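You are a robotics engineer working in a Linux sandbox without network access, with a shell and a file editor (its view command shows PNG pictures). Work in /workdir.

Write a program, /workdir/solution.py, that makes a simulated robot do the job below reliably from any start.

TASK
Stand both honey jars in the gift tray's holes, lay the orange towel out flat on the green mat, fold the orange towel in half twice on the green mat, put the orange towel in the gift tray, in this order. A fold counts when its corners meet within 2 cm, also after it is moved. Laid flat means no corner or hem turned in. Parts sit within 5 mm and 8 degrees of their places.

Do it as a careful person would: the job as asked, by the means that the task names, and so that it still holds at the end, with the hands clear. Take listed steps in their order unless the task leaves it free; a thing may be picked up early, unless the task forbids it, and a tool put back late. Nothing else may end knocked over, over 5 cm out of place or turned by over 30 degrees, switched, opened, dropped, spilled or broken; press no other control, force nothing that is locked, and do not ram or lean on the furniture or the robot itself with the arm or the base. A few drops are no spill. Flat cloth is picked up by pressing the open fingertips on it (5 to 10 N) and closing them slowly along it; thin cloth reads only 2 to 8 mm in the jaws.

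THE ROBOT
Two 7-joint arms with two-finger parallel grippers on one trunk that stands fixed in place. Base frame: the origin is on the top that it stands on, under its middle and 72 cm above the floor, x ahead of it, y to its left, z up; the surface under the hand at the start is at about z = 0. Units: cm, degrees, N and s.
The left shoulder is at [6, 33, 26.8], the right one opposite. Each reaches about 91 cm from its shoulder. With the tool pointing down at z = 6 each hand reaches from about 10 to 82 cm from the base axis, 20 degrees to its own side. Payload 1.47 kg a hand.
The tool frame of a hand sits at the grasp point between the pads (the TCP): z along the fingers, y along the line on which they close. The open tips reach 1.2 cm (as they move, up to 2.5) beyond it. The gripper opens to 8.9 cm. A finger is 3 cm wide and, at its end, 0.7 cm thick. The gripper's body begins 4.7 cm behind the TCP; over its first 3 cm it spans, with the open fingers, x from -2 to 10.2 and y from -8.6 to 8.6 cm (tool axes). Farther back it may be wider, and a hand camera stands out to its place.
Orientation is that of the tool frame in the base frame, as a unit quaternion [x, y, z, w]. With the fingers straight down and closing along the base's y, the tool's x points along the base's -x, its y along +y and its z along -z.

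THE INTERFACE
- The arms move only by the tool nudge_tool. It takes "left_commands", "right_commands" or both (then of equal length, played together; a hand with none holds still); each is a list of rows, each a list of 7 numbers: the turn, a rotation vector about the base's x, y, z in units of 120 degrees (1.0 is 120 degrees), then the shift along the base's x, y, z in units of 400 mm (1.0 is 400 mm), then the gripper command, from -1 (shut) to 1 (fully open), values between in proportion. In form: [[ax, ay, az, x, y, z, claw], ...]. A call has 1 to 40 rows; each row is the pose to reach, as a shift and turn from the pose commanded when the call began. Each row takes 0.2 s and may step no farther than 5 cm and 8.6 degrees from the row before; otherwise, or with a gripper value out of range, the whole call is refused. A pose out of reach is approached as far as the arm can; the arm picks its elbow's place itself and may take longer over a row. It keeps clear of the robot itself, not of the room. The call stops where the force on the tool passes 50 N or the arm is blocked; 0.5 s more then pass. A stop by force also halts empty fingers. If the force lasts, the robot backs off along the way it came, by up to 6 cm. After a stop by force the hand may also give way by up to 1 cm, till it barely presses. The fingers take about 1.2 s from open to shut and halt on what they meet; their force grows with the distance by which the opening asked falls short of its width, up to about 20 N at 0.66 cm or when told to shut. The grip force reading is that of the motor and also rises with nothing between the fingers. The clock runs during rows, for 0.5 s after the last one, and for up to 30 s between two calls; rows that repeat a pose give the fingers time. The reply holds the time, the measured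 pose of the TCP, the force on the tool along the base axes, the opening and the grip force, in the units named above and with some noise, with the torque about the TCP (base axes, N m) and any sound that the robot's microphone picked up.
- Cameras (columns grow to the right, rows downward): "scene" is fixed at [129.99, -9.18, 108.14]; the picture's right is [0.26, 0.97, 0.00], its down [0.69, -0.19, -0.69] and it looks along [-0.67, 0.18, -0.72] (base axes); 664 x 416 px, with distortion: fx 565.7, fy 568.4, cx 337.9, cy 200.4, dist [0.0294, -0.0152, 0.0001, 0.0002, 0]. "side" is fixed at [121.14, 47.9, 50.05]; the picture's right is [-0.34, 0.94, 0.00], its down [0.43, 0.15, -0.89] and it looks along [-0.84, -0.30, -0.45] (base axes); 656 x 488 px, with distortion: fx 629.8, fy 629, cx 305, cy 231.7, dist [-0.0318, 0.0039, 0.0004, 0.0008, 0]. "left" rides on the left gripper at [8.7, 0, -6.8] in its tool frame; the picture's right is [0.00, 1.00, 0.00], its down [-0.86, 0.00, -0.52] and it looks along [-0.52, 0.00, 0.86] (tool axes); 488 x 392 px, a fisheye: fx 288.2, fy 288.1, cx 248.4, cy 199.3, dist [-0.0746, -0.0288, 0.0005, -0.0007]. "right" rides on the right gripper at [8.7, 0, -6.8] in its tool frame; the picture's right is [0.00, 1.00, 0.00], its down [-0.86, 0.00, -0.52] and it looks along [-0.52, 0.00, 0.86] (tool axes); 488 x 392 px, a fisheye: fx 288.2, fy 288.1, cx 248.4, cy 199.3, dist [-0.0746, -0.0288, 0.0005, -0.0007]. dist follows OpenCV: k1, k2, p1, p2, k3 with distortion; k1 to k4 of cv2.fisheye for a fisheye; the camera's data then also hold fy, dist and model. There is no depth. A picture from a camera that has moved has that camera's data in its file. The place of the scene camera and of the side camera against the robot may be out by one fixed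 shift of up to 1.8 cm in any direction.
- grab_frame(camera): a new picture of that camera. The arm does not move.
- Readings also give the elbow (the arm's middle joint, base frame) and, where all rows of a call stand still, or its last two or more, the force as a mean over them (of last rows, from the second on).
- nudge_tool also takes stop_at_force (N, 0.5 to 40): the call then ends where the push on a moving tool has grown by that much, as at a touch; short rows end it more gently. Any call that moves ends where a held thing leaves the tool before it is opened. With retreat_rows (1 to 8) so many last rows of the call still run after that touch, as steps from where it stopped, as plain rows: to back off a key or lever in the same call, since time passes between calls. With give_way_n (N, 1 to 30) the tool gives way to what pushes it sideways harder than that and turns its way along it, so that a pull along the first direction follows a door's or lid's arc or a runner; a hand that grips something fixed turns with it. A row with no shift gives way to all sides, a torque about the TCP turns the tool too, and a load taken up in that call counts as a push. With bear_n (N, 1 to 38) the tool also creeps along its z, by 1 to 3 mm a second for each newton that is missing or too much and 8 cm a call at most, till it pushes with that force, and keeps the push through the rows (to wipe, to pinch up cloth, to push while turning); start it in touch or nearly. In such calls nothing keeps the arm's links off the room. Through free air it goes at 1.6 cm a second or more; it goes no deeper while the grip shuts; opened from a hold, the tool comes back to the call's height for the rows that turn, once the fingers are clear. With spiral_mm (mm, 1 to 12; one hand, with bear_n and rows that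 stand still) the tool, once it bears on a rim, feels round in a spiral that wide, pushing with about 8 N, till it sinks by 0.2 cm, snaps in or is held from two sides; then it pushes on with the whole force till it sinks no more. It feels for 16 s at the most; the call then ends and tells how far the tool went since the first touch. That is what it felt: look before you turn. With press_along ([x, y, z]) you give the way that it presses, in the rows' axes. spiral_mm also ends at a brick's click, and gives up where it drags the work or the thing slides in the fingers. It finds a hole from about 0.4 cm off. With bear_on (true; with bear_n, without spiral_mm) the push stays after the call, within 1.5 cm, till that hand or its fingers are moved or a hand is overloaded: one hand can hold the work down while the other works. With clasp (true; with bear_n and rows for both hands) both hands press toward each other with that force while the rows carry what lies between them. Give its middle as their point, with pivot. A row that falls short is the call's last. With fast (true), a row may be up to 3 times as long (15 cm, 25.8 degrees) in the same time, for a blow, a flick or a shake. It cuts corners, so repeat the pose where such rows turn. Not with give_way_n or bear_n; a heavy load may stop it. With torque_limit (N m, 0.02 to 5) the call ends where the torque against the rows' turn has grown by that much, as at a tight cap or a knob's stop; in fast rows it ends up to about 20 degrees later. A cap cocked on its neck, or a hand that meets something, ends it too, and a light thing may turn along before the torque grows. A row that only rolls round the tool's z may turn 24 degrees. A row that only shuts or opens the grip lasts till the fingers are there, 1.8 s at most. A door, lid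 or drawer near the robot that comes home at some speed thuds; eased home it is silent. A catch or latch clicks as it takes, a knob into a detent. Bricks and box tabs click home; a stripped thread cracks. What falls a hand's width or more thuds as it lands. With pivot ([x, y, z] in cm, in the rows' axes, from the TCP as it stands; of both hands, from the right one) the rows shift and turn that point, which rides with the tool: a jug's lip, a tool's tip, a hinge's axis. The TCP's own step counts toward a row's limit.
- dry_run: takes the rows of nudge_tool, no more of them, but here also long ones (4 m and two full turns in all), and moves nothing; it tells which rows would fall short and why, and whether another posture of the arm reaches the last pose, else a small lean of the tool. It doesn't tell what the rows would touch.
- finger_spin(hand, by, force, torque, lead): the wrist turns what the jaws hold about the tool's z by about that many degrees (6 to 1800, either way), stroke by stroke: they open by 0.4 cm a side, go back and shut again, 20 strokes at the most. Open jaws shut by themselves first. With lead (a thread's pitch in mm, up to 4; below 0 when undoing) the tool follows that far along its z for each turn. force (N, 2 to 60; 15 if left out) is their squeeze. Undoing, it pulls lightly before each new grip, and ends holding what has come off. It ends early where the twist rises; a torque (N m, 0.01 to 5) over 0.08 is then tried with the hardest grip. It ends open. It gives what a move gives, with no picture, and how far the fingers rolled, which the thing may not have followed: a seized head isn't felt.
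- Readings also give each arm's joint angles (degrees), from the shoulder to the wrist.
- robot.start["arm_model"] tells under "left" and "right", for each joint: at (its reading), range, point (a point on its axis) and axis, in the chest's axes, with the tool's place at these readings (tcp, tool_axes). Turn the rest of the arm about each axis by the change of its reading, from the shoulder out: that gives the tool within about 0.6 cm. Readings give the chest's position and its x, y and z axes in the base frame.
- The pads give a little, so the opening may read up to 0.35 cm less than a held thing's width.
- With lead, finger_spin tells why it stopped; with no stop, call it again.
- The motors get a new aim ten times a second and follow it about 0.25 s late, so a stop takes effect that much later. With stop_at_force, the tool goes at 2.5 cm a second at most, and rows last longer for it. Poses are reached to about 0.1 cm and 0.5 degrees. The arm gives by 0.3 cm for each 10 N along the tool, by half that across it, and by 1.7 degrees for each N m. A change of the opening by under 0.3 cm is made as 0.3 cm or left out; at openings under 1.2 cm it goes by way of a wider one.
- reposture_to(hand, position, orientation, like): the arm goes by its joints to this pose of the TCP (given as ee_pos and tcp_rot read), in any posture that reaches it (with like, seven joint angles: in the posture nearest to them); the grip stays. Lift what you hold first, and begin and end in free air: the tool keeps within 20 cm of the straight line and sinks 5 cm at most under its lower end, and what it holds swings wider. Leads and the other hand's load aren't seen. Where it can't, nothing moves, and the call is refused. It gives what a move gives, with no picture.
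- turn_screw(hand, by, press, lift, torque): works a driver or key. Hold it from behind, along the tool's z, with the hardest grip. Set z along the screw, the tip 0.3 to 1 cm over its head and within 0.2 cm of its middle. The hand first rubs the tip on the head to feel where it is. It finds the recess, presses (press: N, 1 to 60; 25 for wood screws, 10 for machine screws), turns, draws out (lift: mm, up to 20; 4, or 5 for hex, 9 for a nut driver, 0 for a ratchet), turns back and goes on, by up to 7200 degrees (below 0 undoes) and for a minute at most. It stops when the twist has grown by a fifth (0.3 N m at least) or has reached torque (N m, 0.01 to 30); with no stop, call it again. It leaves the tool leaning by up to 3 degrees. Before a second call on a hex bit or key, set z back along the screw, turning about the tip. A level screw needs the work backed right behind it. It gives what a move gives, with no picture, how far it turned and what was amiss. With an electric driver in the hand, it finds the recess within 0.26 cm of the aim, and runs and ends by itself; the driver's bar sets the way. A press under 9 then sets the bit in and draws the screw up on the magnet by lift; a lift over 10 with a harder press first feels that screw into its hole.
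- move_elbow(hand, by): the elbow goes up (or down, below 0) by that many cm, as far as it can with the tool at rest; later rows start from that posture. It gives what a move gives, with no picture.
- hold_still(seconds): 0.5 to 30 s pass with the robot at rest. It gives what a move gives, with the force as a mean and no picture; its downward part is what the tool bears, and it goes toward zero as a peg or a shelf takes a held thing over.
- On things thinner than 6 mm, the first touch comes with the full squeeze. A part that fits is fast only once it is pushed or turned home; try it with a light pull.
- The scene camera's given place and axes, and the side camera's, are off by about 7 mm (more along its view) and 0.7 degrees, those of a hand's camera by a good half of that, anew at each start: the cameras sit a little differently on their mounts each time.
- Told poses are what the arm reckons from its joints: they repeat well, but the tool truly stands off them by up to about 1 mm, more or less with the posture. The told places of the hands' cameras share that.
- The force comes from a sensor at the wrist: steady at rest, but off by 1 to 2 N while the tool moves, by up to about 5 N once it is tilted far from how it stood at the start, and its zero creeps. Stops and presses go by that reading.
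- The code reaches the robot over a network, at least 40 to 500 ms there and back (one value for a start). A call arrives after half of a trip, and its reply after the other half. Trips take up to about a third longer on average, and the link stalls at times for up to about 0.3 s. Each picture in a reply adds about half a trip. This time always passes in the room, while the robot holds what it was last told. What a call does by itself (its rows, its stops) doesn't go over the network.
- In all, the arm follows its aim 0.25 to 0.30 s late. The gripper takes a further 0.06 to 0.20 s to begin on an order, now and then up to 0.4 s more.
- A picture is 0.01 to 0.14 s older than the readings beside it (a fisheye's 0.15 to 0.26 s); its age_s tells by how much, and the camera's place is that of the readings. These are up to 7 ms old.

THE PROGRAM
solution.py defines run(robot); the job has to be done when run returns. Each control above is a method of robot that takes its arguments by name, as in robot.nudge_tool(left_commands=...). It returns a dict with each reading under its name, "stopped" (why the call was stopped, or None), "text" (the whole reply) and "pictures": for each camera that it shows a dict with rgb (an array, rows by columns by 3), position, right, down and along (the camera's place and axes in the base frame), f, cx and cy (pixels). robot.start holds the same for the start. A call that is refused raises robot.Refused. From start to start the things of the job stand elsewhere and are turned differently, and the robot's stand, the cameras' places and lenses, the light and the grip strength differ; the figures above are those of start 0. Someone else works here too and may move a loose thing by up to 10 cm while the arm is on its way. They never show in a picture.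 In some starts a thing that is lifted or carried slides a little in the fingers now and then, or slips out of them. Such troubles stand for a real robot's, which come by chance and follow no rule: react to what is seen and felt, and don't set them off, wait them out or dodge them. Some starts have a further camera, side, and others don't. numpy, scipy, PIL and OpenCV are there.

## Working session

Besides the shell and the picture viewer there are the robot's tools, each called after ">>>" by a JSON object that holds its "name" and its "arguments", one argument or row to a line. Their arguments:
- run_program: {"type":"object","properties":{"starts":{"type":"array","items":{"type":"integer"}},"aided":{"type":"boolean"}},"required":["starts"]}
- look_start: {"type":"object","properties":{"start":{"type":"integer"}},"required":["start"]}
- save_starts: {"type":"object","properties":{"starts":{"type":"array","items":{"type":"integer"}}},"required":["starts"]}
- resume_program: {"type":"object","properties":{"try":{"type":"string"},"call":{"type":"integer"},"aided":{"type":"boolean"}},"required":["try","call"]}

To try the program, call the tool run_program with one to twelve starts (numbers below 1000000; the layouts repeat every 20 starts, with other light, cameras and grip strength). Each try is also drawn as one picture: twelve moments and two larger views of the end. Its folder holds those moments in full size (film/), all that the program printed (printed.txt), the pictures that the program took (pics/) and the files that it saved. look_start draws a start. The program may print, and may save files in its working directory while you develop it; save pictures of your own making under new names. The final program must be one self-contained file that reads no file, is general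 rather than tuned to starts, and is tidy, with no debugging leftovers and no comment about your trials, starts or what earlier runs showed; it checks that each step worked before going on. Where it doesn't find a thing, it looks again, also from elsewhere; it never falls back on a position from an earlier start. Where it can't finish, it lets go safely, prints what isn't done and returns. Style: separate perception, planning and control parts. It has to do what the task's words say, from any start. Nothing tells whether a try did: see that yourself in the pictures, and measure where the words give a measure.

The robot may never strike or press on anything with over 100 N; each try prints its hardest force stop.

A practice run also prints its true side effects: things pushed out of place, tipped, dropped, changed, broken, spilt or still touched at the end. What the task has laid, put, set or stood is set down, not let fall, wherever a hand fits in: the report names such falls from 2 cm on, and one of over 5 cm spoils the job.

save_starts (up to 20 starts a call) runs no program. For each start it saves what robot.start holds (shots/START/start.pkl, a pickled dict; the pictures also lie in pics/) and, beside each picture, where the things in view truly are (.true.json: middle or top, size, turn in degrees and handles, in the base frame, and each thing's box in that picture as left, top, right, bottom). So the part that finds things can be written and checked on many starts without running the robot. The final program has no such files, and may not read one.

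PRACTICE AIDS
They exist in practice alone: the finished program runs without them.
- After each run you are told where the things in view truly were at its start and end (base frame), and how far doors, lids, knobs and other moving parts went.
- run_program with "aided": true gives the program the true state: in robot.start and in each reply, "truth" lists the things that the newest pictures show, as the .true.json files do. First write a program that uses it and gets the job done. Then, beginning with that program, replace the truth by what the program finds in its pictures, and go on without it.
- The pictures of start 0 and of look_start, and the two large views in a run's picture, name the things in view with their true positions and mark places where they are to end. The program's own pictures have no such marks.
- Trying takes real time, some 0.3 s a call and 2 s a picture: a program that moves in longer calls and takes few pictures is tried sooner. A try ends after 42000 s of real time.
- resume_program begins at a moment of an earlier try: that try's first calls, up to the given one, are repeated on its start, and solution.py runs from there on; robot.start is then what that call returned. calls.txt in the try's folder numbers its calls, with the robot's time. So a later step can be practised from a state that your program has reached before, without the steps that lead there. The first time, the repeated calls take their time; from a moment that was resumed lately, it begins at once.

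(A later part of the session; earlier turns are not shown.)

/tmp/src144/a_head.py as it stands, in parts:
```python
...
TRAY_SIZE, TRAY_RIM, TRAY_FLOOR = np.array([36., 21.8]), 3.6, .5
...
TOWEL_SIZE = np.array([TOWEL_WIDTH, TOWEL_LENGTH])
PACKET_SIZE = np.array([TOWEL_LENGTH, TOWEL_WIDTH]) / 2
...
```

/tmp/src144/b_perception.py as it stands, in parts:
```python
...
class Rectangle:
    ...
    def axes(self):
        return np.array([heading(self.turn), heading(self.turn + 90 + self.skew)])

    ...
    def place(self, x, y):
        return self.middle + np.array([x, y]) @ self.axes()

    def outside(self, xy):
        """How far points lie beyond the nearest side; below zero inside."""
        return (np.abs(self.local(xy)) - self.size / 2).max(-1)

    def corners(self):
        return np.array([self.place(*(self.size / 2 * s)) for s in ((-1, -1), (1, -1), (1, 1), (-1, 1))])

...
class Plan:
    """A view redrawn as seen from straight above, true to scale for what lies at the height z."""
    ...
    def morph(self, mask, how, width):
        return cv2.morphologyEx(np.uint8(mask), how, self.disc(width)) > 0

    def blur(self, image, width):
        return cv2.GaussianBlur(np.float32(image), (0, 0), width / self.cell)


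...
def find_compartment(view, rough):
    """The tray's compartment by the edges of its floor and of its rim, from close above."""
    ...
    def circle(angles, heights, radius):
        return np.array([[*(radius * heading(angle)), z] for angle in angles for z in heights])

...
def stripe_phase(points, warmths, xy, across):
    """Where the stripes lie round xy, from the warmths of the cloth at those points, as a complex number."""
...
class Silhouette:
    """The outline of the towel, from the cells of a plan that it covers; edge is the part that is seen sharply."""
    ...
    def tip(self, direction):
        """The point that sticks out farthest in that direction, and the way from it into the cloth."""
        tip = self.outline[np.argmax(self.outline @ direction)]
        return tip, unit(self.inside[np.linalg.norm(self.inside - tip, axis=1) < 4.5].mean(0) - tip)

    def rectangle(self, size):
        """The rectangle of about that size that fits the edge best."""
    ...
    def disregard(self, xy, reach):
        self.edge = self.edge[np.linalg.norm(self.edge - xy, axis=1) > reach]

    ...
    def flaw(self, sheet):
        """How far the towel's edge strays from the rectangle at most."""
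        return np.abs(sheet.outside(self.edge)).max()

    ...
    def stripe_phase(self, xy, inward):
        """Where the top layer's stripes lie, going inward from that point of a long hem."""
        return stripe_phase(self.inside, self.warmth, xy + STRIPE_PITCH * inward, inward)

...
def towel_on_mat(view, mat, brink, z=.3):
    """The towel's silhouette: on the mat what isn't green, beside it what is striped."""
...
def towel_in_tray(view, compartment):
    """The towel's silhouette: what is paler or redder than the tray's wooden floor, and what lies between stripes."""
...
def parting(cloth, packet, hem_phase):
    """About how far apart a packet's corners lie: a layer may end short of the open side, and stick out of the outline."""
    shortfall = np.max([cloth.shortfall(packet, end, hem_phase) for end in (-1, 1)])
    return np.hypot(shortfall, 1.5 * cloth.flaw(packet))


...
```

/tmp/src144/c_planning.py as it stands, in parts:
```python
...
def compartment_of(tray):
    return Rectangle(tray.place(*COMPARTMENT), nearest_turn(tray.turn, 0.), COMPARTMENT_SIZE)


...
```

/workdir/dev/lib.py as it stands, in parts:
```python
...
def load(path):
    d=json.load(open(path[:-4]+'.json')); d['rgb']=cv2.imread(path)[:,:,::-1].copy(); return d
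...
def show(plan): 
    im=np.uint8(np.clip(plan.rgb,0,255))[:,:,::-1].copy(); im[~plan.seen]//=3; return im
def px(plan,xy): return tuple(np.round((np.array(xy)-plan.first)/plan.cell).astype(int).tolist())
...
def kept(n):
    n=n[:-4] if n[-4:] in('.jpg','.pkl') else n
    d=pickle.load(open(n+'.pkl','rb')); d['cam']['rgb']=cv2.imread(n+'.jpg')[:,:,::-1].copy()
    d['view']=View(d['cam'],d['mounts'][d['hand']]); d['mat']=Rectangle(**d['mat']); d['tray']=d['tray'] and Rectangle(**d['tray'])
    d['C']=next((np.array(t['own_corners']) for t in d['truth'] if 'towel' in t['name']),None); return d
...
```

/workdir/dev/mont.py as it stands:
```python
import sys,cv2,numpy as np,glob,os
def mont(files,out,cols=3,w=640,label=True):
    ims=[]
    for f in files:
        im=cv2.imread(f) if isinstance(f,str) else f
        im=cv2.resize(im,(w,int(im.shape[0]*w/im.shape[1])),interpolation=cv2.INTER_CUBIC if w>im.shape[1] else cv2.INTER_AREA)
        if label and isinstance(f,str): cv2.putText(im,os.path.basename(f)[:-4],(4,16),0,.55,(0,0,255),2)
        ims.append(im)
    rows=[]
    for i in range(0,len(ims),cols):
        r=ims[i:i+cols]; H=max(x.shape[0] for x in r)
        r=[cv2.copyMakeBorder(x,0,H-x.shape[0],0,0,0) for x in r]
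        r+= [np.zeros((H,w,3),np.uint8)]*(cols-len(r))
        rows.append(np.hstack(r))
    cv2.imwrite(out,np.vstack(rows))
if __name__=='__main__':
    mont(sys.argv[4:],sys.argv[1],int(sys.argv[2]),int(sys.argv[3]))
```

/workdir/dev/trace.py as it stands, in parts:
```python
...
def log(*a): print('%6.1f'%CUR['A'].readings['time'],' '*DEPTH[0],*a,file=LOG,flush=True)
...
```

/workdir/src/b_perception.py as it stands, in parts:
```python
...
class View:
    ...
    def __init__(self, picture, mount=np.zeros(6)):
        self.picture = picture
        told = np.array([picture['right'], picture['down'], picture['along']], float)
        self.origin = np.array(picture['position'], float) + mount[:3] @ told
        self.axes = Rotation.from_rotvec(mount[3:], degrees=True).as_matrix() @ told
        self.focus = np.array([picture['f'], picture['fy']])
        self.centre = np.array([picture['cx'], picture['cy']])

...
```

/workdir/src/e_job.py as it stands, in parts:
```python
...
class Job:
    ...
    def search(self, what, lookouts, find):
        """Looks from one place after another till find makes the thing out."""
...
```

```bash
cd /workdir; cat > dev/f4.py <<'E'
import sys,re,glob,json,numpy as np
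rows=[]
for run in sys.argv[1:]:
  for f in sorted(glob.glob(f'/workdir/runs/{run}_start*/log.txt')):
    L=open(f).read().splitlines(); DD=list(map(json.loads,open(f.replace('log.txt','data.jsonl'))))
    for i,l in enumerate(L):
        if ' unbend_corners ' in l and '!!' not in l:
            C=np.array(eval(re.search(r'C(\[\[.*?\]\])',l).group(1))); t=float(l.split()[0])
            G=[d for d in DD if d['tag']=='gather' and 0<d['t']-t<40]
            sp=[d for d in DD if d['tag']=='spread' and d['t']<t]
            if not G or not sp: continue
            F=np.array(sp[-1]['C']); left=[(0,1),(2,3)][int(F[2:,1].mean()>F[:2,1].mean())]; right=tuple(set(range(4))-set(left))
            r=[d for d in DD if d['tag']=='rect' and d['t']<G[0]['t']][-1]['R']
            a=np.radians(r[2]); ax=np.array([[np.cos(a),np.sin(a)],[-np.sin(a),np.cos(a)]])
            loc=lambda p:(np.array(p)[...,:2]-r[:2])@ax.T
            top,bot=loc(C[list(left)]),loc(C[list(right)]); tip=loc(G[0]['tips']['right'])
            after=[k for k in L[i:] if 'lift_middle' in k][0]; w2=re.findall(r' w(-?[\d.]+)',after)
            Cg=loc(G[0]['C']); 
            rows.append((G[0]['w']['right'],'%s %s c%s w%.2f/%.2f top-bot dy%5.2f dx%5.2f  tip-top%5.2f tip-bot%5.2f tip-rect%5.2f in%.1f/%.1f len %.1f/%.1f drawn %.1f/%.1f W%.1f z%.2f o%d'%(run,f.split('start')[1][:3],G[0]['cycle'] or 0,G[0]['w']['left'],G[0]['w']['right'],top[:,1].mean()-bot[:,1].mean(),top[:,0].mean()-bot[:,0].mean(),tip[1]-top[:,1].mean(),tip[1]-bot[:,1].mean(),tip[1],top[:,0].mean()-tip[0],bot[:,0].mean()-tip[0],np.ptp(top[:,1]),np.ptp(bot[:,1]),np.ptp(top[:,1])-np.ptp(Cg[list(left),1]),np.ptp(bot[:,1])-np.ptp(Cg[list(right),1]),r[4],G[0]['tips']['right'][2],left[0]+int(F[0,0]>F[1,0]))))
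for w,s in sorted(rows): print(s)
E
python3 dev/f4.py 114 117 138 139 141 144
```

```text
117 176 c0 w0.41/0.22 top-bot dy-0.40 dx 0.05  tip-top-0.10 tip-bot-0.50 tip-rect-0.04 in1.4/1.4 len 31.8/31.6 drawn 5.6/4.0 W31.8 z1.47 o1
141 210 c1 w0.43/0.24 top-bot dy 0.10 dx 0.20  tip-top 0.19 tip-bot 0.29 tip-rect 0.13 in1.5/1.3 len 31.6/31.6 drawn 3.6/3.1 W31.6 z1.51 o3
139 213 c2 w0.59/0.25 top-bot dy 0.15 dx 0.10  tip-top-0.15 tip-bot-0.00 tip-rect 0.02 in1.3/1.2 len 31.6/31.3 drawn 5.0/4.3 W31.5 z1.47 o0
117 179 c4 w0.32/0.27 top-bot dy 0.25 dx 0.10  tip-top-0.03 tip-bot 0.22 tip-rect 0.07 in1.6/1.5 len 31.4/31.3 drawn 4.8/4.3 W31.5 z1.40 o0
141 208 c0 w0.60/0.28 top-bot dy-0.20 dx-0.05  tip-top 0.06 tip-bot-0.14 tip-rect 0.01 in1.5/1.5 len 31.8/31.8 drawn 4.7/4.1 W31.6 z1.47 o1
117 162 c0 w0.43/0.29 top-bot dy-0.45 dx 0.06  tip-top 0.18 tip-bot-0.27 tip-rect 0.08 in1.6/1.5 len 31.6/31.5 drawn 3.6/3.1 W31.6 z1.40 o1
117 162 c2 w0.36/0.29 top-bot dy-0.00 dx-0.20  tip-top 0.06 tip-bot 0.05 tip-rect 0.05 in1.4/1.6 len 31.2/31.6 drawn 5.0/4.9 W31.6 z1.35 o2
117 173 c2 w0.47/0.29 top-bot dy 0.04 dx 0.40  tip-top-0.04 tip-bot 0.00 tip-rect-0.02 in1.7/1.3 len 31.7/31.6 drawn 5.5/4.0 W31.6 z1.50 o0
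117 173 c3 w0.36/0.29 top-bot dy 0.20 dx-0.15  tip-top-0.30 tip-bot-0.10 tip-rect-0.05 in1.4/1.5 len 31.3/31.7 drawn 4.5/4.0 W31.7 z1.51 o3
144 257 c3 w0.48/0.29 top-bot dy 0.60 dx-0.19  tip-top-0.26 tip-bot 0.35 tip-rect 0.10 in0.9/1.1 len 30.6/31.2 drawn 5.9/5.2 W31.8 z1.53 o3
139 202 c1 w0.45/0.35 top-bot dy-0.15 dx-0.05  tip-top-0.06 tip-bot-0.21 tip-rect-0.11 in1.5/1.6 len 31.7/31.8 drawn 5.3/4.1 W31.6 z1.47 o1
138 180 c2 w0.36/0.36 top-bot dy 0.30 dx 0.00  tip-top-0.13 tip-bot 0.17 tip-rect-0.10 in1.7/1.6 len 31.3/31.7 drawn 5.1/4.2 W31.6 z1.45 o0
141 204 c1 w0.36/0.36 top-bot dy 0.30 dx 0.05  tip-top-0.17 tip-bot 0.13 tip-rect-0.27 in1.5/1.5 len 31.6/31.6 drawn 5.3/4.2 W31.6 z1.45 o3
141 210 c2 w0.41/0.36 top-bot dy 0.30 dx 0.00  tip-top-0.06 tip-bot 0.24 tip-rect-0.03 in1.5/1.5 len 31.3/31.7 drawn 3.7/3.6 W31.7 z1.35 o3
144 253 c1 w0.36/0.39 top-bot dy-0.26 dx-0.40  tip-top 0.10 tip-bot-0.15 tip-rect-0.02 in1.1/1.5 len 31.6/31.7 drawn 5.9/4.3 W31.6 z1.63 o2
114 158 c0 w0.45/0.40 top-bot dy 0.30 dx-0.15  tip-top-0.15 tip-bot 0.16 tip-rect-0.05 in1.5/1.6 len 31.3/31.7 drawn 4.7/4.0 W31.6 z1.55 o0
138 184 c2 w0.52/0.40 top-bot dy 0.30 dx-0.15  tip-top-0.08 tip-bot 0.22 tip-rect 0.09 in1.4/1.5 len 31.4/31.8 drawn 4.9/4.7 W31.7 z1.42 o3
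117 179 c2 w0.41/0.41 top-bot dy-0.35 dx-0.35  tip-top 0.19 tip-bot-0.16 tip-rect-0.06 in1.3/1.7 len 31.3/31.6 drawn 5.1/4.2 W31.6 z1.36 o1
114 143 c0 w0.36/0.43 top-bot dy-0.30 dx 0.01  tip-top 0.06 tip-bot-0.24 tip-rect-0.05 in1.5/1.5 len 31.7/31.7 drawn 5.2/4.0 W31.6 z1.43 o1
114 154 c0 w0.43/0.43 top-bot dy-0.30 dx-0.10  tip-top 0.07 tip-bot-0.23 tip-rect-0.01 in1.5/1.6 len 31.8/31.6 drawn 5.2/4.2 W31.8 z1.37 o1
144 244 c0 w0.36/0.43 top-bot dy-0.45 dx-0.05  tip-top 0.22 tip-bot-0.23 tip-rect-0.03 in1.3/1.4 len 31.8/31.7 drawn 5.2/4.1 W31.7 z1.57 o1
138 191 c0 w0.53/0.44 top-bot dy-0.25 dx 0.05  tip-top-0.10 tip-bot-0.35 tip-rect 0.09 in1.6/1.5 len 31.7/31.8 drawn 5.2/5.0 W31.6 z1.27 o1
139 201 c0 w0.44/0.44 top-bot dy-0.45 dx-0.06  tip-top 0.25 tip-bot-0.20 tip-rect 0.02 in1.4/1.5 len 31.7/31.6 drawn 5.1/4.1 W31.6 z1.43 o1
141 204 c2 w0.40/0.44 top-bot dy-0.05 dx 0.05  tip-top 0.07 tip-bot 0.02 tip-rect-0.01 in1.5/1.4 len 31.6/31.7 drawn 5.1/4.0 W31.6 z1.44 o0
141 204 c3 w0.36/0.44 top-bot dy-0.10 dx-0.05  tip-top 0.30 tip-bot 0.20 tip-rect-0.04 in1.4/1.5 len 31.3/31.5 drawn 4.9/4.2 W31.7 z1.38 o0
141 215 c2 w0.41/0.44 top-bot dy 0.10 dx 0.00  tip-top-0.02 tip-bot 0.08 tip-rect 0.07 in1.4/1.4 len 31.5/31.9 drawn 5.3/4.1 W31.6 z1.45 o3
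141 227 c0 w0.23/0.44 top-bot dy-0.47 dx-0.67  tip-top 0.09 tip-bot-0.37 tip-rect-0.07 in0.7/1.4 len 31.4/31.2 drawn 5.0/3.9 W31.7 z1.68 o1
141 229 c1 w0.40/0.44 top-bot dy-0.25 dx-0.10  tip-top 0.34 tip-bot 0.09 tip-rect 0.08 in1.3/1.4 len 31.7/31.6 drawn 5.0/3.9 W31.6 z1.46 o2
144 249 c0 w0.47/0.44 top-bot dy-0.20 dx 0.05  tip-top 0.25 tip-bot 0.05 tip-rect 0.11 in1.5/1.4 len 31.8/31.8 drawn 5.2/4.3 W31.6 z1.45 o1
114 150 c0 w0.35/0.45 top-bot dy-0.35 dx-0.05  tip-top 0.20 tip-bot-0.15 tip-rect 0.01 in1.4/1.5 len 31.7/31.6 drawn 5.1/3.9 W31.6 z1.49 o1
117 169 c3 w0.39/0.45 top-bot dy-0.35 dx 0.10  tip-top 0.16 tip-bot-0.19 tip-rect-0.01 in1.6/1.5 len 31.8/31.5 drawn 5.2/3.9 W31.7 z1.48 o1
117 172 c1 w0.35/0.45 top-bot dy 0.05 dx-0.05  tip-top 0.15 tip-bot 0.20 tip-rect 0.09 in1.4/1.5 len 31.5/31.8 drawn 5.0/3.8 W31.5 z1.39 o3
139 213 c0 w0.48/0.45 top-bot dy-0.40 dx-0.05  tip-top 0.23 tip-bot-0.17 tip-rect 0.04 in1.4/1.5 len 31.7/31.5 drawn 4.9/4.1 W31.6 z1.48 o1
139 213 c4 w0.39/0.45 top-bot dy 0.40 dx 0.01  tip-top-0.33 tip-bot 0.07 tip-rect-0.16 in1.5/1.5 len 31.2/31.6 drawn 5.0/4.3 W31.6 z1.32 o3
138 194 c0 w0.34/0.46 top-bot dy-0.25 dx-0.25  tip-top 0.33 tip-bot 0.08 tip-rect 0.15 in1.3/1.6 len 31.8/31.5 drawn 5.2/4.0 W31.8 z1.48 o1
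117 168 c1 w0.36/0.47 top-bot dy-0.15 dx-0.05  tip-top-0.05 tip-bot-0.20 tip-rect-0.02 in1.4/1.4 len 31.5/31.4 drawn 5.1/4.0 W31.6 z1.41 o1
138 186 c0 w0.43/0.47 top-bot dy-0.35 dx 0.10  tip-top 0.19 tip-bot-0.16 tip-rect-0.12 in1.6/1.5 len 31.8/31.7 drawn 5.0/4.0 W31.8 z1.32 o1
139 200 c0 w0.47/0.47 top-bot dy-0.40 dx-0.05  tip-top 0.25 tip-bot-0.15 tip-rect 0.06 in1.3/1.3 len 31.8/31.6 drawn 4.8/3.9 W31.7 z1.48 o1
139 205 c1 w0.36/0.47 top-bot dy 0.05 dx-0.00  tip-top-0.03 tip-bot 0.02 tip-rect-0.01 in1.6/1.6 len 31.5/31.8 drawn 3.9/3.8 W31.7 z1.43 o3
139 211 c0 w0.40/0.47 top-bot dy-0.45 dx-0.06  tip-top 0.23 tip-bot-0.22 tip-rect-0.02 in1.6/1.7 len 31.7/31.6 drawn 5.1/4.1 W31.6 z1.40 o1
114 146 c0 w0.39/0.48 top-bot dy 0.30 dx-0.10  tip-top-0.09 tip-bot 0.21 tip-rect-0.07 in1.3/1.4 len 31.5/31.5 drawn 6.2/5.6 W31.5 z1.53 o0
114 146 c1 w0.48/0.48 top-bot dy-0.05 dx 0.10  tip-top 0.03 tip-bot-0.02 tip-rect-0.05 in1.6/1.4 len 31.4/31.7 drawn 5.6/4.7 W31.6 z1.44 o3
117 167 c0 w0.52/0.48 top-bot dy-0.19 dx-0.26  tip-top-0.22 tip-bot-0.41 tip-rect-0.21 in1.3/1.5 len 31.8/31.8 drawn 3.7/3.7 W31.6 z1.54 o1
117 167 c1 w0.40/0.48 top-bot dy 0.34 dx 0.36  tip-top-0.38 tip-bot-0.03 tip-rect-0.17 in1.6/1.3 len 31.4/31.3 drawn 3.9/3.5 W31.5 z1.59 o3
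117 175 c5 w0.36/0.48 top-bot dy 0.25 dx-0.20  tip-top-0.29 tip-bot-0.04 tip-rect-0.17 in1.3/1.5 len 31.5/31.4 drawn 3.7/3.3 W31.6 z1.46 o3
138 190 c2 w0.39/0.48 top-bot dy-0.45 dx-0.25  tip-top 0.36 tip-bot-0.09 tip-rect 0.12 in1.3/1.5 len 31.8/31.7 drawn 5.0/3.9 W31.8 z1.45 o1
139 207 c1 w0.36/0.48 top-bot dy-0.00 dx 0.15  tip-top-0.02 tip-bot-0.03 tip-rect-0.19 in1.4/1.3 len 31.4/31.6 drawn 3.6/3.3 W31.6 z1.56 o3
139 209 c0 w0.36/0.48 top-bot dy-0.20 dx 0.10  tip-top 0.15 tip-bot-0.05 tip-rect 0.02 in1.4/1.3 len 31.6/31.6 drawn 5.4/4.2 W32.0 z1.54 o1
139 209 c4 w0.36/0.48 top-bot dy-0.65 dx-0.30  tip-top 0.23 tip-bot-0.42 tip-rect-0.08 in0.8/1.1 len 31.1/31.4 drawn 5.0/4.3 W31.9 z1.29 o2
141 208 c1 w0.52/0.48 top-bot dy 0.45 dx-0.00  tip-top-0.07 tip-bot 0.38 tip-rect 0.03 in1.6/1.6 len 31.6/31.7 drawn 4.9/3.8 W31.7 z1.51 o0
144 246 c1 w0.36/0.48 top-bot dy-0.30 dx 0.00  tip-top 0.27 tip-bot-0.03 tip-rect 0.11 in1.4/1.4 len 31.5/31.1 drawn 5.1/3.6 W31.8 z1.50 o1
114 140 c0 w0.46/0.49 top-bot dy-0.30 dx-0.00  tip-top 0.25 tip-bot-0.05 tip-rect 0.00 in1.5/1.5 len 31.7/31.5 drawn 5.1/4.1 W31.6 z1.40 o1
117 160 c0 w0.43/0.49 top-bot dy-0.35 dx-0.30  tip-top 0.19 tip-bot-0.17 tip-rect 0.08 in1.4/1.7 len 31.7/31.6 drawn 5.1/3.8 W31.7 z1.41 o1
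117 162 c3 w0.40/0.49 top-bot dy 0.10 dx-0.10  tip-top-0.29 tip-bot-0.19 tip-rect-0.15 in1.4/1.5 len 31.2/31.6 drawn 3.7/3.7 W31.5 z1.43 o3
138 198 c0 w0.35/0.49 top-bot dy-0.35 dx-0.10  tip-top-0.18 tip-bot-0.54 tip-rect-0.22 in1.5/1.6 len 31.7/31.6 drawn 3.7/3.8 W31.8 z1.55 o1
139 214 c0 w0.43/0.49 top-bot dy-0.45 dx-0.05  tip-top 0.32 tip-bot-0.13 tip-rect 0.20 in1.5/1.5 len 31.7/31.6 drawn 3.7/3.6 W31.8 z1.40 o1
141 212 c0 w0.43/0.49 top-bot dy-0.35 dx-0.05  tip-top-0.34 tip-bot-0.69 tip-rect-0.24 in1.3/1.3 len 31.7/31.6 drawn 5.4/4.3 W31.9 z1.43 o1
144 241 c0 w0.43/0.49 top-bot dy-0.45 dx-0.04  tip-top 0.37 tip-bot-0.08 tip-rect 0.25 in1.6/1.7 len 31.8/31.7 drawn 5.2/4.2 W31.9 z1.47 o1
144 247 c0 w0.43/0.50 top-bot dy-0.15 dx-0.10  tip-top 0.06 tip-bot-0.09 tip-rect 0.08 in1.4/1.5 len 31.8/31.7 drawn 4.5/3.8 W31.6 z1.58 o1
114 151 c0 w0.37/0.51 top-bot dy-0.35 dx-0.10  tip-top 0.16 tip-bot-0.19 tip-rect 0.03 in1.4/1.5 len 31.9/31.6 drawn 4.5/3.8 W31.6 z1.35 o1
144 256 c0 w0.44/0.51 top-bot dy 0.50 dx 0.06  tip-top-0.24 tip-bot 0.26 tip-rect-0.16 in1.7/1.6 len 31.6/31.8 drawn 4.5/4.2 W31.6 z1.46 o0
144 250 c0 w0.40/0.52 top-bot dy-0.50 dx-0.11  tip-top 0.21 tip-bot-0.29 tip-rect 0.02 in1.4/1.5 len 31.8/31.6 drawn 5.3/4.5 W31.6 z1.35 o1
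138 197 c0 w0.35/0.53 top-bot dy-0.30 dx-0.06  tip-top 0.06 tip-bot-0.24 tip-rect-0.09 in1.5/1.6 len 31.8/31.6 drawn 5.4/5.5 W31.6 z1.45 o1
139 219 c0 w0.45/0.53 top-bot dy 0.35 dx 0.04  tip-top-0.09 tip-bot 0.26 tip-rect-0.01 in1.5/1.4 len 31.7/31.6 drawn 4.3/3.9 W31.6 z1.36 o0
141 203 c0 w0.40/0.53 top-bot dy-0.35 dx-0.15  tip-top 0.22 tip-bot-0.13 tip-rect-0.05 in1.3/1.5 len 31.8/31.7 drawn 5.1/3.9 W31.7 z1.47 o1
114 141 c0 w0.44/0.56 top-bot dy-0.25 dx-0.00  tip-top 0.07 tip-bot-0.18 tip-rect-0.07 in1.4/1.4 len 31.4/31.5 drawn 5.0/5.4 W31.6 z1.24 o1
138 196 c0 w0.36/0.56 top-bot dy-0.60 dx 0.20  tip-top 0.22 tip-bot-0.38 tip-rect 0.03 in1.5/1.3 len 31.8/31.6 drawn 4.8/4.6 W31.9 z1.39 o1
144 248 c2 w0.47/0.56 top-bot dy-0.20 dx 0.00  tip-top 0.12 tip-bot-0.08 tip-rect-0.08 in1.5/1.5 len 31.8/31.6 drawn 5.4/5.3 W31.9 z1.34 o1
144 252 c0 w0.39/0.56 top-bot dy-0.40 dx-0.05  tip-top 0.11 tip-bot-0.29 tip-rect-0.09 in1.5/1.6 len 31.9/31.7 drawn 4.6/4.4 W31.8 z1.34 o1
141 212 c3 w0.49/0.59 top-bot dy 0.10 dx 0.20  tip-top-0.14 tip-bot-0.04 tip-rect-0.05 in1.7/1.5 len 31.2/31.6 drawn 3.5/3.4 W31.7 z1.41 o3
141 218 c0 w0.35/0.59 top-bot dy-0.50 dx-0.10  tip-top 0.23 tip-bot-0.27 tip-rect-0.04 in1.5/1.6 len 31.7/31.7 drawn 4.4/4.3 W31.7 z1.25 o1
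138 181 c0 w0.36/0.60 top-bot dy-0.25 dx-0.25  tip-top-0.20 tip-bot-0.45 tip-rect-0.18 in1.3/1.6 len 31.6/31.7 drawn 5.4/3.9 W31.6 z1.35 o2
141 236 c3 w0.40/0.60 top-bot dy 0.10 dx 0.15  tip-top-0.05 tip-bot 0.05 tip-rect-0.05 in1.6/1.5 len 31.8/31.6 drawn 3.6/3.3 W31.7 z1.49 o0
117 173 c4 w0.40/0.61 top-bot dy 0.15 dx 0.00  tip-top-0.21 tip-bot-0.06 tip-rect-0.05 in1.5/1.5 len 31.4/31.7 drawn 5.4/4.6 W31.7 z1.48 o3
114 144 c1 w0.39/0.64 top-bot dy-0.05 dx-0.30  tip-top 0.06 tip-bot 0.01 tip-rect 0.11 in1.2/1.5 len 31.8/31.5 drawn 4.5/4.3 W31.5 z1.54 o2
117 177 c0 w0.40/0.64 top-bot dy-0.20 dx-0.20  tip-top 0.09 tip-bot-0.11 tip-rect-0.03 in1.4/1.6 len 31.6/31.6 drawn 4.2/4.0 W31.7 z1.62 o1
139 217 c0 w0.36/0.64 top-bot dy-0.15 dx-0.00  tip-top 0.05 tip-bot-0.10 tip-rect-0.02 in1.4/1.4 len 31.9/31.8 drawn 3.5/3.5 W31.5 z1.58 o1
144 248 c0 w0.43/0.68 top-bot dy-0.35 dx 0.05  tip-top 0.24 tip-bot-0.11 tip-rect-0.05 in1.4/1.3 len 31.8/31.5 drawn 4.9/3.7 W31.7 z1.41 o1
138 183 c0 w0.48/1.15 top-bot dy 0.00 dx 0.00  tip-top 0.26 tip-bot 0.26 tip-rect 0.05 in1.7/1.7 len 31.6/31.6 drawn 5.0/4.3 W31.5 z1.44 o1
138 183 c1 w0.36/1.15 top-bot dy 0.20 dx-0.10  tip-top 0.31 tip-bot 0.52 tip-rect-0.04 in1.5/1.6 len 31.7/31.5 drawn 4.8/3.8 W31.6 z1.33 o0
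144 253 c0 w0.39/1.17 top-bot dy-0.45 dx-0.25  tip-top 0.43 tip-bot-0.02 tip-rect 0.21 in1.5/1.7 len 31.8/31.5 drawn 4.9/3.9 W31.9 z1.45 o1
114 149 c0 w0.44/1.20 top-bot dy-0.55 dx-0.10  tip-top 0.55 tip-bot 0.00 tip-rect 0.06 in1.5/1.6 len 31.7/31.8 drawn 4.6/4.3 W31.7 z1.50 o1
117 165 c0 w0.41/1.20 top-bot dy-0.60 dx-0.15  tip-top 0.37 tip-bot-0.23 tip-rect 0.01 in1.5/1.7 len 31.8/31.6 drawn 4.9/4.0 W31.8 z1.47 o1
117 175 c0 w0.36/1.20 top-bot dy-0.30 dx-0.20  tip-top 0.34 tip-bot 0.04 tip-rect 0.10 in1.4/1.6 len 31.7/31.5 drawn 4.7/3.9 W31.7 z1.50 o1
144 242 c0 w0.36/1.21 top-bot dy-0.40 dx 0.06  tip-top 0.05 tip-bot-0.35 tip-rect 0.24 in1.4/1.3 len 31.7/31.3 drawn 5.1/3.8 W31.6 z1.56 o1
144 248 c3 w0.47/1.24 top-bot dy-0.30 dx 0.20  tip-top 0.35 tip-bot 0.05 tip-rect-0.01 in1.5/1.3 len 31.5/31.3 drawn 4.8/4.1 W32.0 z1.37 o1
```

```bash
cd /workdir; cat dev/lib.py; cat dev/sil.py; cat dev/pv.py; ls keep | tr '\n' ' ' | cut -c1-1500
```

```text
import glob,json,sys,os,time
for f in ('a_head','b_perception','c_planning','d_control'):
    if os.path.exists(f'/workdir/src/{f}.py'): exec(open(f'/workdir/src/{f}.py').read())
sys.path.insert(0,'/workdir/dev')
from mont import mont
def load(path):
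    d=json.load(open(path[:-4]+'.json')); d['rgb']=cv2.imread(path)[:,:,::-1].copy(); return d
def truth(s):
    T=[]
    for f in glob.glob(f'/workdir/shots/{s%20}/pics/*.true.json'): T+=json.load(open(f))['things']
    g=lambda n,k:[np.array(x) for x in {tuple(t[k][:2]) for t in T if n in t['name'] and k in t}]
    return dict(mat=g('mat','top')[0],jars=g('jar','centre'),tray=g('tray','centre')[0],heap=g('towel','centre')[0])
def show(plan): 
    im=np.uint8(np.clip(plan.rgb,0,255))[:,:,::-1].copy(); im[~plan.seen]//=3; return im
def px(plan,xy): return tuple(np.round((np.array(xy)-plan.first)/plan.cell).astype(int).tolist())
np.set_printoptions(precision=2,suppress=True,linewidth=200)

import pickle
def kept(n):
    n=n[:-4] if n[-4:] in('.jpg','.pkl') else n
    d=pickle.load(open(n+'.pkl','rb')); d['cam']['rgb']=cv2.imread(n+'.jpg')[:,:,::-1].copy()
    d['view']=View(d['cam'],d['mounts'][d['hand']]); d['mat']=Rectangle(**d['mat']); d['tray']=d['tray'] and Rectangle(**d['tray'])
    d['C']=next((np.array(t['own_corners']) for t in d['truth'] if 'towel' in t['name']),None); return d
def kept_at(run,s,t): return kept(max(f for f in glob.glob(f'/workdir/keep/{run}_start{s}/*.jpg') if float(os.path.basename(f)[:-4])<=t+1.))
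def ray(v,p):
    d=(np.array(p,float)-v.centre)/v.focus; off=np.linalg.norm(d); A=np.linspace(0,1.2,240); return unit(np.r_[d/off*np.tan(np.interp(off,v.bend(A),A)),1.]@v.axes)
def tri(*vp):
    M=[np.eye(3)-np.outer(ray(v,p),ray(v,p)) for v,p in vp]; x=np.linalg.solve(sum(M),sum(m@v.origin for m,(v,p) in zip(M,vp))); return x,np.linalg.norm(M[0]@(x-vp[0][0].origin))
"""sil.py cols w RUN_start:time[:kind] : silhouettes with fitted rectangle; kind 0 flat,1 F1,2 F2"""
LAST=[0]
exec(open('/workdir/dev/lib.py').read())
ims=[]
for a in sys.argv[3:]:
    s,t,*k=a.split(':'); d=kept_at(*s.split('_'),float(t)); k=int(k[0]) if k else 0
    size=np.array([(31.5,43),(21.5,31.5),(15.75,21.5),(21.5,15.75),(21.5,15.75)][k]); z=.6 if k else .3
    if k==4: T=d['tray']; S=towel_in_tray(d['view'],Rectangle(T.place(*COMPARTMENT),T.turn,COMPARTMENT_SIZE)); z=1.1
    else: S=towel_on_mat(d['view'],d['mat'],d['brink'],z)
    R=S.rectangle(size); reach=size.max()/2+4
    p=Plan(d['view'],R.middle,reach,z,reach/300); im=show(p)
    for q,e in zip(S.edge,R.outside(S.edge)): cv2.circle(im,px(p,q),1 if abs(e)<.8 else 2,(0,255,255) if abs(e)<.8 else (0,0,255),-1)
    cv2.polylines(im,[np.array([px(p,c) for c in R.corners()])],True,(255,0,255),1)
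    for q in ([] if d['C'] is None else d['C']): cv2.circle(im,px(p,q[:2]),4,(255,0,0),-1)
    cv2.putText(im,'%s %s f%.1f'%(a,R.size.round(1),S.flaw(R)),(4,20),0,.7,(0,0,255),2); ims.append(im)
mont(ims,'/workdir/dev/m.png',int(sys.argv[1]),int(sys.argv[2]))
"""pv.py RUN cols w reach start:time[:x:y | :corner] ... : plan views (x right, y down) of the picture taken last before that time; reach 0 = raw"""
exec(open('/workdir/dev/lib.py').read())
ims=[]; reach=float(sys.argv[4])
for a in sys.argv[5:]:
    s,t,*xy=a.split(':'); run=sys.argv[1]
    if '_' in s: run,s=s.split('_')
    d=kept_at(run,s,float(t)); v=d['view']; C=d['C']
    if reach:
        c=np.array(xy,float) if len(xy)==2 else C[int(xy[0]),:2] if xy else v.origin[:2]
        p=Plan(v,c,reach,.3,reach/200); im=show(p)
        for i,q in enumerate([] if C is None else C): cv2.circle(im,px(p,q[:2]),3,(255,0,0),-1)
    else: im=v.picture['rgb'][:,:,::-1].copy()
    cv2.putText(im,f'{s}:{t}',(4,20),0,.7,(0,0,255),2); ims.append(im)
mont(ims,'/workdir/dev/m.png',int(sys.argv[2]),int(sys.argv[3]))
068_start42 068_start47 068_start48 068_start49 068_start51 069_start40 069_start43 069_start50 069_start54 069_start56 069_start59 070_start1 070_start11 070_start16 070_start2 070_start7 070_start9 071_start1 071_start14 071_start25 071_start3 071_start32 071_start7 071_start9 072_start1 072_start25 072_start32 072_start7 072_start9 073_start60 073_start61 073_start62 073_start63 073_start64 073_start67 073_start69 073_start71 073_start73 073_start76 074_start69 075_start69 076_start69 077_start69 078_start69 079_start69 080_start69 081_start69 082_start69 083_start69 084_start69 085_start69 086_start69 087_start69 088_start69 089_start69 090_start69 091_start69 092_start69 093_start69 094_start69 095_start69 096_start69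 097_start69 098_start69 099_start69 100_start100 100_start101 100_start102 100_start103 100_start104 100_start107 100_start109 100_start111 100_start113 100_start116 100_start117 100_start119 101_start104 102_start120 102_start121 102_start122 102_start123 102_start125 102_start127 102_start128 102_start129 102_start131 102_start132 102_start134 102_start136 103_start120 104_start120 105_start120 106_start131 107_start131 108_start131 109_start131 110_start131 111_start131 112_start131 113_start120 114_start140 114_start141 114_start143 114_start144 114_start146 114_start147 114_start149 114_start150 114_start151 114_start154 114_start157 114_start158 115_start157 116_start136 117_start160 117_start162 117_start165 117_start167 117_start168 117_start169 117
```

```bash
cd /workdir; for r in 144_start248 139_start213 141_start204 139_start209; do echo $r; grep -A22 " take_spine " runs/$r/log.txt | grep -E " (rectangle|flaw|shortfall) " | awk '{printf "%s | ", $0} END {print ""}' | sed 's/  */ /g' | cut -c1-900; done
```

```text
144_start248
1348.2 rectangle R([43.2 48.9] -1.0 [23.1 16.8] 6.8) | 1348.2 rectangle R([43.2 49.3] 3.1 [22.9 17.4] 2.8) | 1348.2 shortfall 0.82 3.66 | 1348.2 shortfall 0.06 -14.29 | 1348.2 flaw 1.76 | 1371.7 rectangle R([43.1 49. ] 3.1 [22.8 17.7] 4.7) | 1371.7 rectangle R([43. 49.3] 6.7 [22.7 18.3] 1.2) | 1371.7 shortfall 0.26 6.88 | 1371.7 shortfall 0.06 -13.27 | 1371.7 flaw 1.27 | 
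139_start213
 578.5 rectangle R([42.6 47.9] 7.5 [21.1 16.2] -0.9) | 578.5 rectangle R([42.7 48. ] 8.9 [21.5 16.5] -4.7) | 578.5 shortfall 2.16 1.14 | 578.5 shortfall 0.35 -15.05 | 578.5 flaw 0.70 | 600.8 rectangle R([42.5 47.9] 7.8 [21.2 16.1] -0.5) | 600.8 rectangle R([42.6 48. ] 9.3 [21.6 16.5] -3.9) | 600.8 shortfall 2.05 1.29 | 600.8 shortfall 0.34 -15.03 | 600.8 flaw 0.74 | 622.7 rectangle R([42.5 47.8] 8.6 [21.3 16.1] -0.8) | 
141_start204
1200.6 rectangle R([47.1 43. ] 11.9 [21.1 15.6] 3.8) | 1200.6 rectangle R([47.2 43. ] 5.5 [21.5 14.3] 8.7) | 1200.6 shortfall 3.67 -7.10 | 1200.6 shortfall 0.59 -17.43 | 1200.6 flaw 1.55 | 1225.0 rectangle R([47.1 42.4] 15.4 [21.3 15.7] 1.6) | 1225.0 rectangle R([47.1 42.4] 14.8 [21.3 15.5] 2.2) | 1225.0 shortfall -0.06 -0.02 | 1225.0 shortfall 0.14 -15.97 | 1225.0 flaw 1.14 | 1248.8 rectangle R([47.1 42.5] 14.3 [21.2 15.7] 0.6) | 1867.3 rectangle R([47.2 43.5] 9.5 [21.2 15.9] -0.4) | 1867.3 rectangle R([47.4 43.6] 10.1 [21.6 16. ] -3.7) | 1867.3 shortfall 1.52 0.66 | 1867.3 shortfall 0.29 -15.37 | 1867.3 flaw 1.06 | 1898.6 rectangle R([47.2 43.4] 10.4 [21.2 15.8] 1.1) | 1898.6 rectangle R([47.2 43.4] 10.6 [21.3 15.8] -0.1) | 1898.6 shortfall 0.43 0.01 | 1898.6 shortfall 0.25 -15.56 | 1898.6 flaw 0.42 | 
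139_start209
 722.7 rectangle R([37.7 53. ] 6.4 [20.9 15.8] -0.2) | 722.7 rectangle R([38. 53.1] 6.8 [21.4 16. ] -3.8) | 722.7 shortfall 2.55 -0.29 | 722.7 shortfall 0.48 -15.89 | 722.7 flaw 0.59 | 747.3 rectangle R([37.7 52.9] 7.2 [20.8 15.8] -0.6) | 747.3 rectangle R([38. 53.] 7.5 [21.3 15.8] -3.1) | 747.3 shortfall 2.19 -0.75 | 747.3 shortfall 0.40 -15.89 | 747.3 flaw 0.43 | 772.0 rectangle R([37.7 52.9] 7.9 [20.7 15.8] -0.5) | 2189.4 rectangle R([38.6 53.7] 5.3 [21.1 16.1] 1.7) | 2189.4 rectangle R([38.7 53.7] 6.4 [21.2 16.3] -0.3) | 2189.4 shortfall 1.31 0.16 | 2189.4 shortfall 0.36 -15.50 | 2189.4 flaw 2.29 | 2214.5 rectangle R([38.6 53.5] 6.6 [21.2 16. ] 1.0) | 2214.5 rectangle R([38.6 53.5] 7.2 [21.2 16.1] 0.1) | 2214.5 shortfall 0.62 0.29 | 2214.5 shortfall 0.32 -15.56 | 2214.5 flaw 0.31 | 
```

```bash
cd /workdir; python3 dev/sil.py 3 400 144_248:1348:4 144_248:1371:4 139_213:578:4 141_204:1200:4 141_204:1248:4 139_209:772:4
```

```text
(no output)
```

View /workdir/dev/m.png

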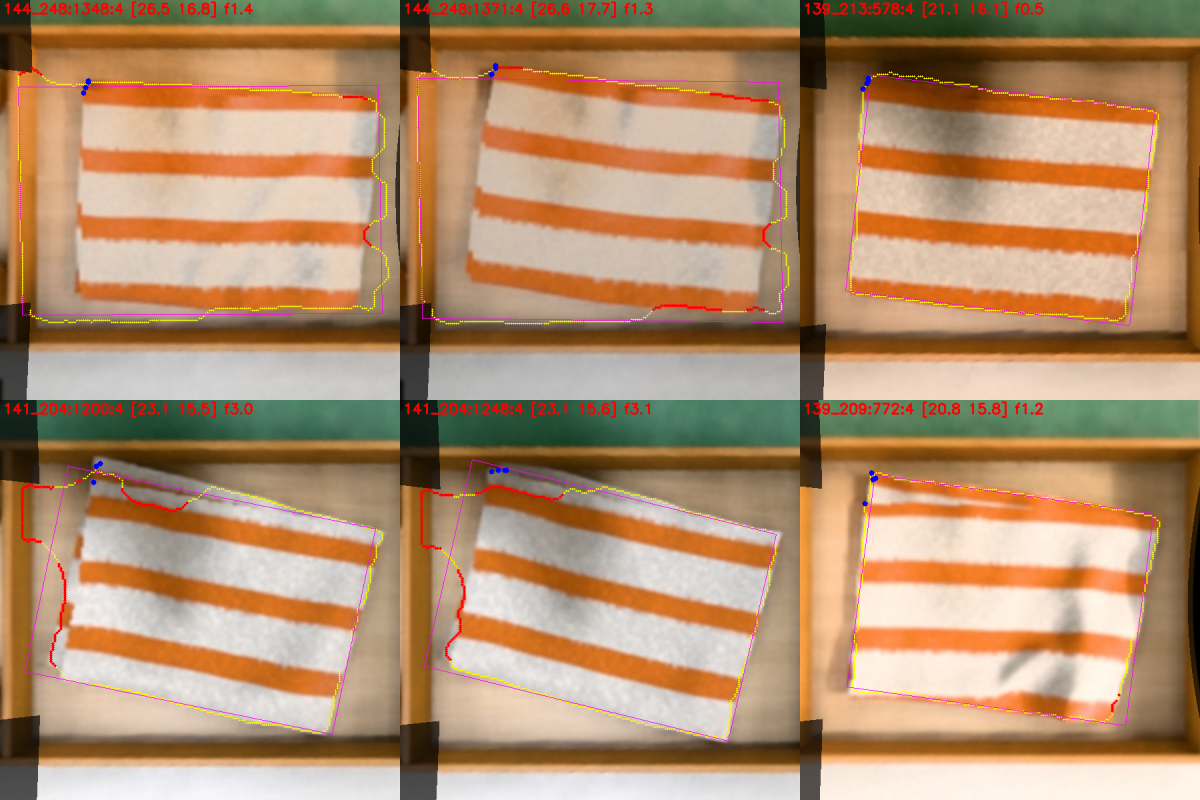

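```bash
cd /workdir; cat > dev/t40.py <<'E'
exec(open('/workdir/dev/lib.py').read())
import re
def towel_in_tray2(view, compartment, empty):
    plan, bare = (Plan(each, place.middle, 19., TRAY_FLOOR + .6) for each, place in ((view, compartment), empty))
    change = np.log((plan.blur(plan.rgb, .12) + 8.) / (plan.blur(bare.rgb, .12) + 8.))
    margin = np.where(plan.seen, compartment.outside(plan.xy), 0.)
    red, green, blue = np.moveaxis(change - np.median(change[margin > 2.], axis=0), -1, 0)
    floor = margin < -.2
    white, orange = floor * (blue - .5 * red), floor * (red - green)
    cloth = (white > max(.07, .3 * np.percentile(white[floor], 85))) | (orange > max(.1, .45 * np.percentile(orange[floor], 92)))
    for gap, sliver in ((.7, .7), (1.8, .9)):
        cloth = plan.morph(plan.morph(cloth, cv2.MORPH_CLOSE, gap), cv2.MORPH_OPEN, sliver)
    DBG[:]=white,orange,np.median(change[margin > 2.], axis=0)
    return Silhouette(plan, cloth, floor)
DBG=[]
CASES=[]
for run in ('114','117','138','139','141','144'):
  for f in sorted(glob.glob(f'/workdir/runs/{run}_start*/log.txt')):
    s=f.split('start')[1][:3]
    P=sorted(glob.glob(f'/workdir/keep/{run}_start{s}/*.pkl')); DD=list(map(json.loads,open(f.replace('log.txt','data.jsonl'))))
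    TS=[float(l.split()[0]) for l in open(f) if ' take_spine ' in l and '!!' not in l]
    if not TS: continue
    T=[(float(os.path.basename(p)[:-4]),p) for p in P if abs(pickle.load(open(p,'rb'))['cam']['position'][2]-31)<.8]
    for t in TS:
        ref=[p for u,p in T if u<t][-1]
        sp=[d for d in DD if d['tag']=='rect' and d['t']<t and d['size'][1]>40][-1]['pic']
        for u,p in T:
            if 0<u-t<110 and any(d['tag']=='rect' and d['pic']==p[:-4] for d in DD): CASES.append((run,s,u,ref,p,sp))
ims=[]
for run,s,u,ref,p,sp in CASES:
    d,r,fl=kept(p),kept(ref),kept(sp)
    S=towel_on_mat(fl['view'],fl['mat'],fl['brink']); sheet=S.rectangle(TOWEL_SIZE)
    hp=sum(S.stripe_phase(sheet.place(-sheet.size[0] / 2, y), sheet.axes()[0]) for y in (-8., 0., 8.))
    c,c0=(find_compartment(e['view'],compartment_of(d['tray'])) for e in (d,r))
    C=d['C']; D=max(np.linalg.norm(a-b) for a in C for b in C); out=[]
    for S in (towel_in_tray(d['view'],c) if 'old' in sys.argv else None,towel_in_tray2(d['view'],c,(r['view'],c0))):
        if S is None: continue
        S.disregard(S.rectangle(PACKET_SIZE).corners()[2], 9.); R=S.rectangle(PACKET_SIZE)
        try: out.append('%.1f %s f%.1f'%(parting(S,R,hp),R.size.round(1),S.flaw(R)))
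        except Setback: out.append('--')
    print(run,s,int(u),'D%.1f'%D,'|',' | '.join(out),DBG[2].round(2))
    pl=Plan(d['view'],c.middle,15,1.1,15/150); im=show(pl)
    for q in S.outline: cv2.circle(im,px(pl,q),0,(255,0,0),-1)
    cv2.putText(im,'%s:%d D%.1f %s'%(s,u,D,out[-1][:3]),(4,16),0,.5,(0,0,255),2); ims.append(im[:270])
pickle.dump(ims,open('/tmp/ims.pkl','wb'))
mont(ims[-30:],'/workdir/dev/m.png',6,260)
E
python3 dev/t40.py old
```

```text
Traceback (most recent call last):
  File "/workdir/dev/t40.py", line 25, in <module>
    ref=[p for u,p in T if u<t][-1]
        ~~~~~~~~~~~~~~~~~~~~~~~^^^^
IndexError: list index out of range
```

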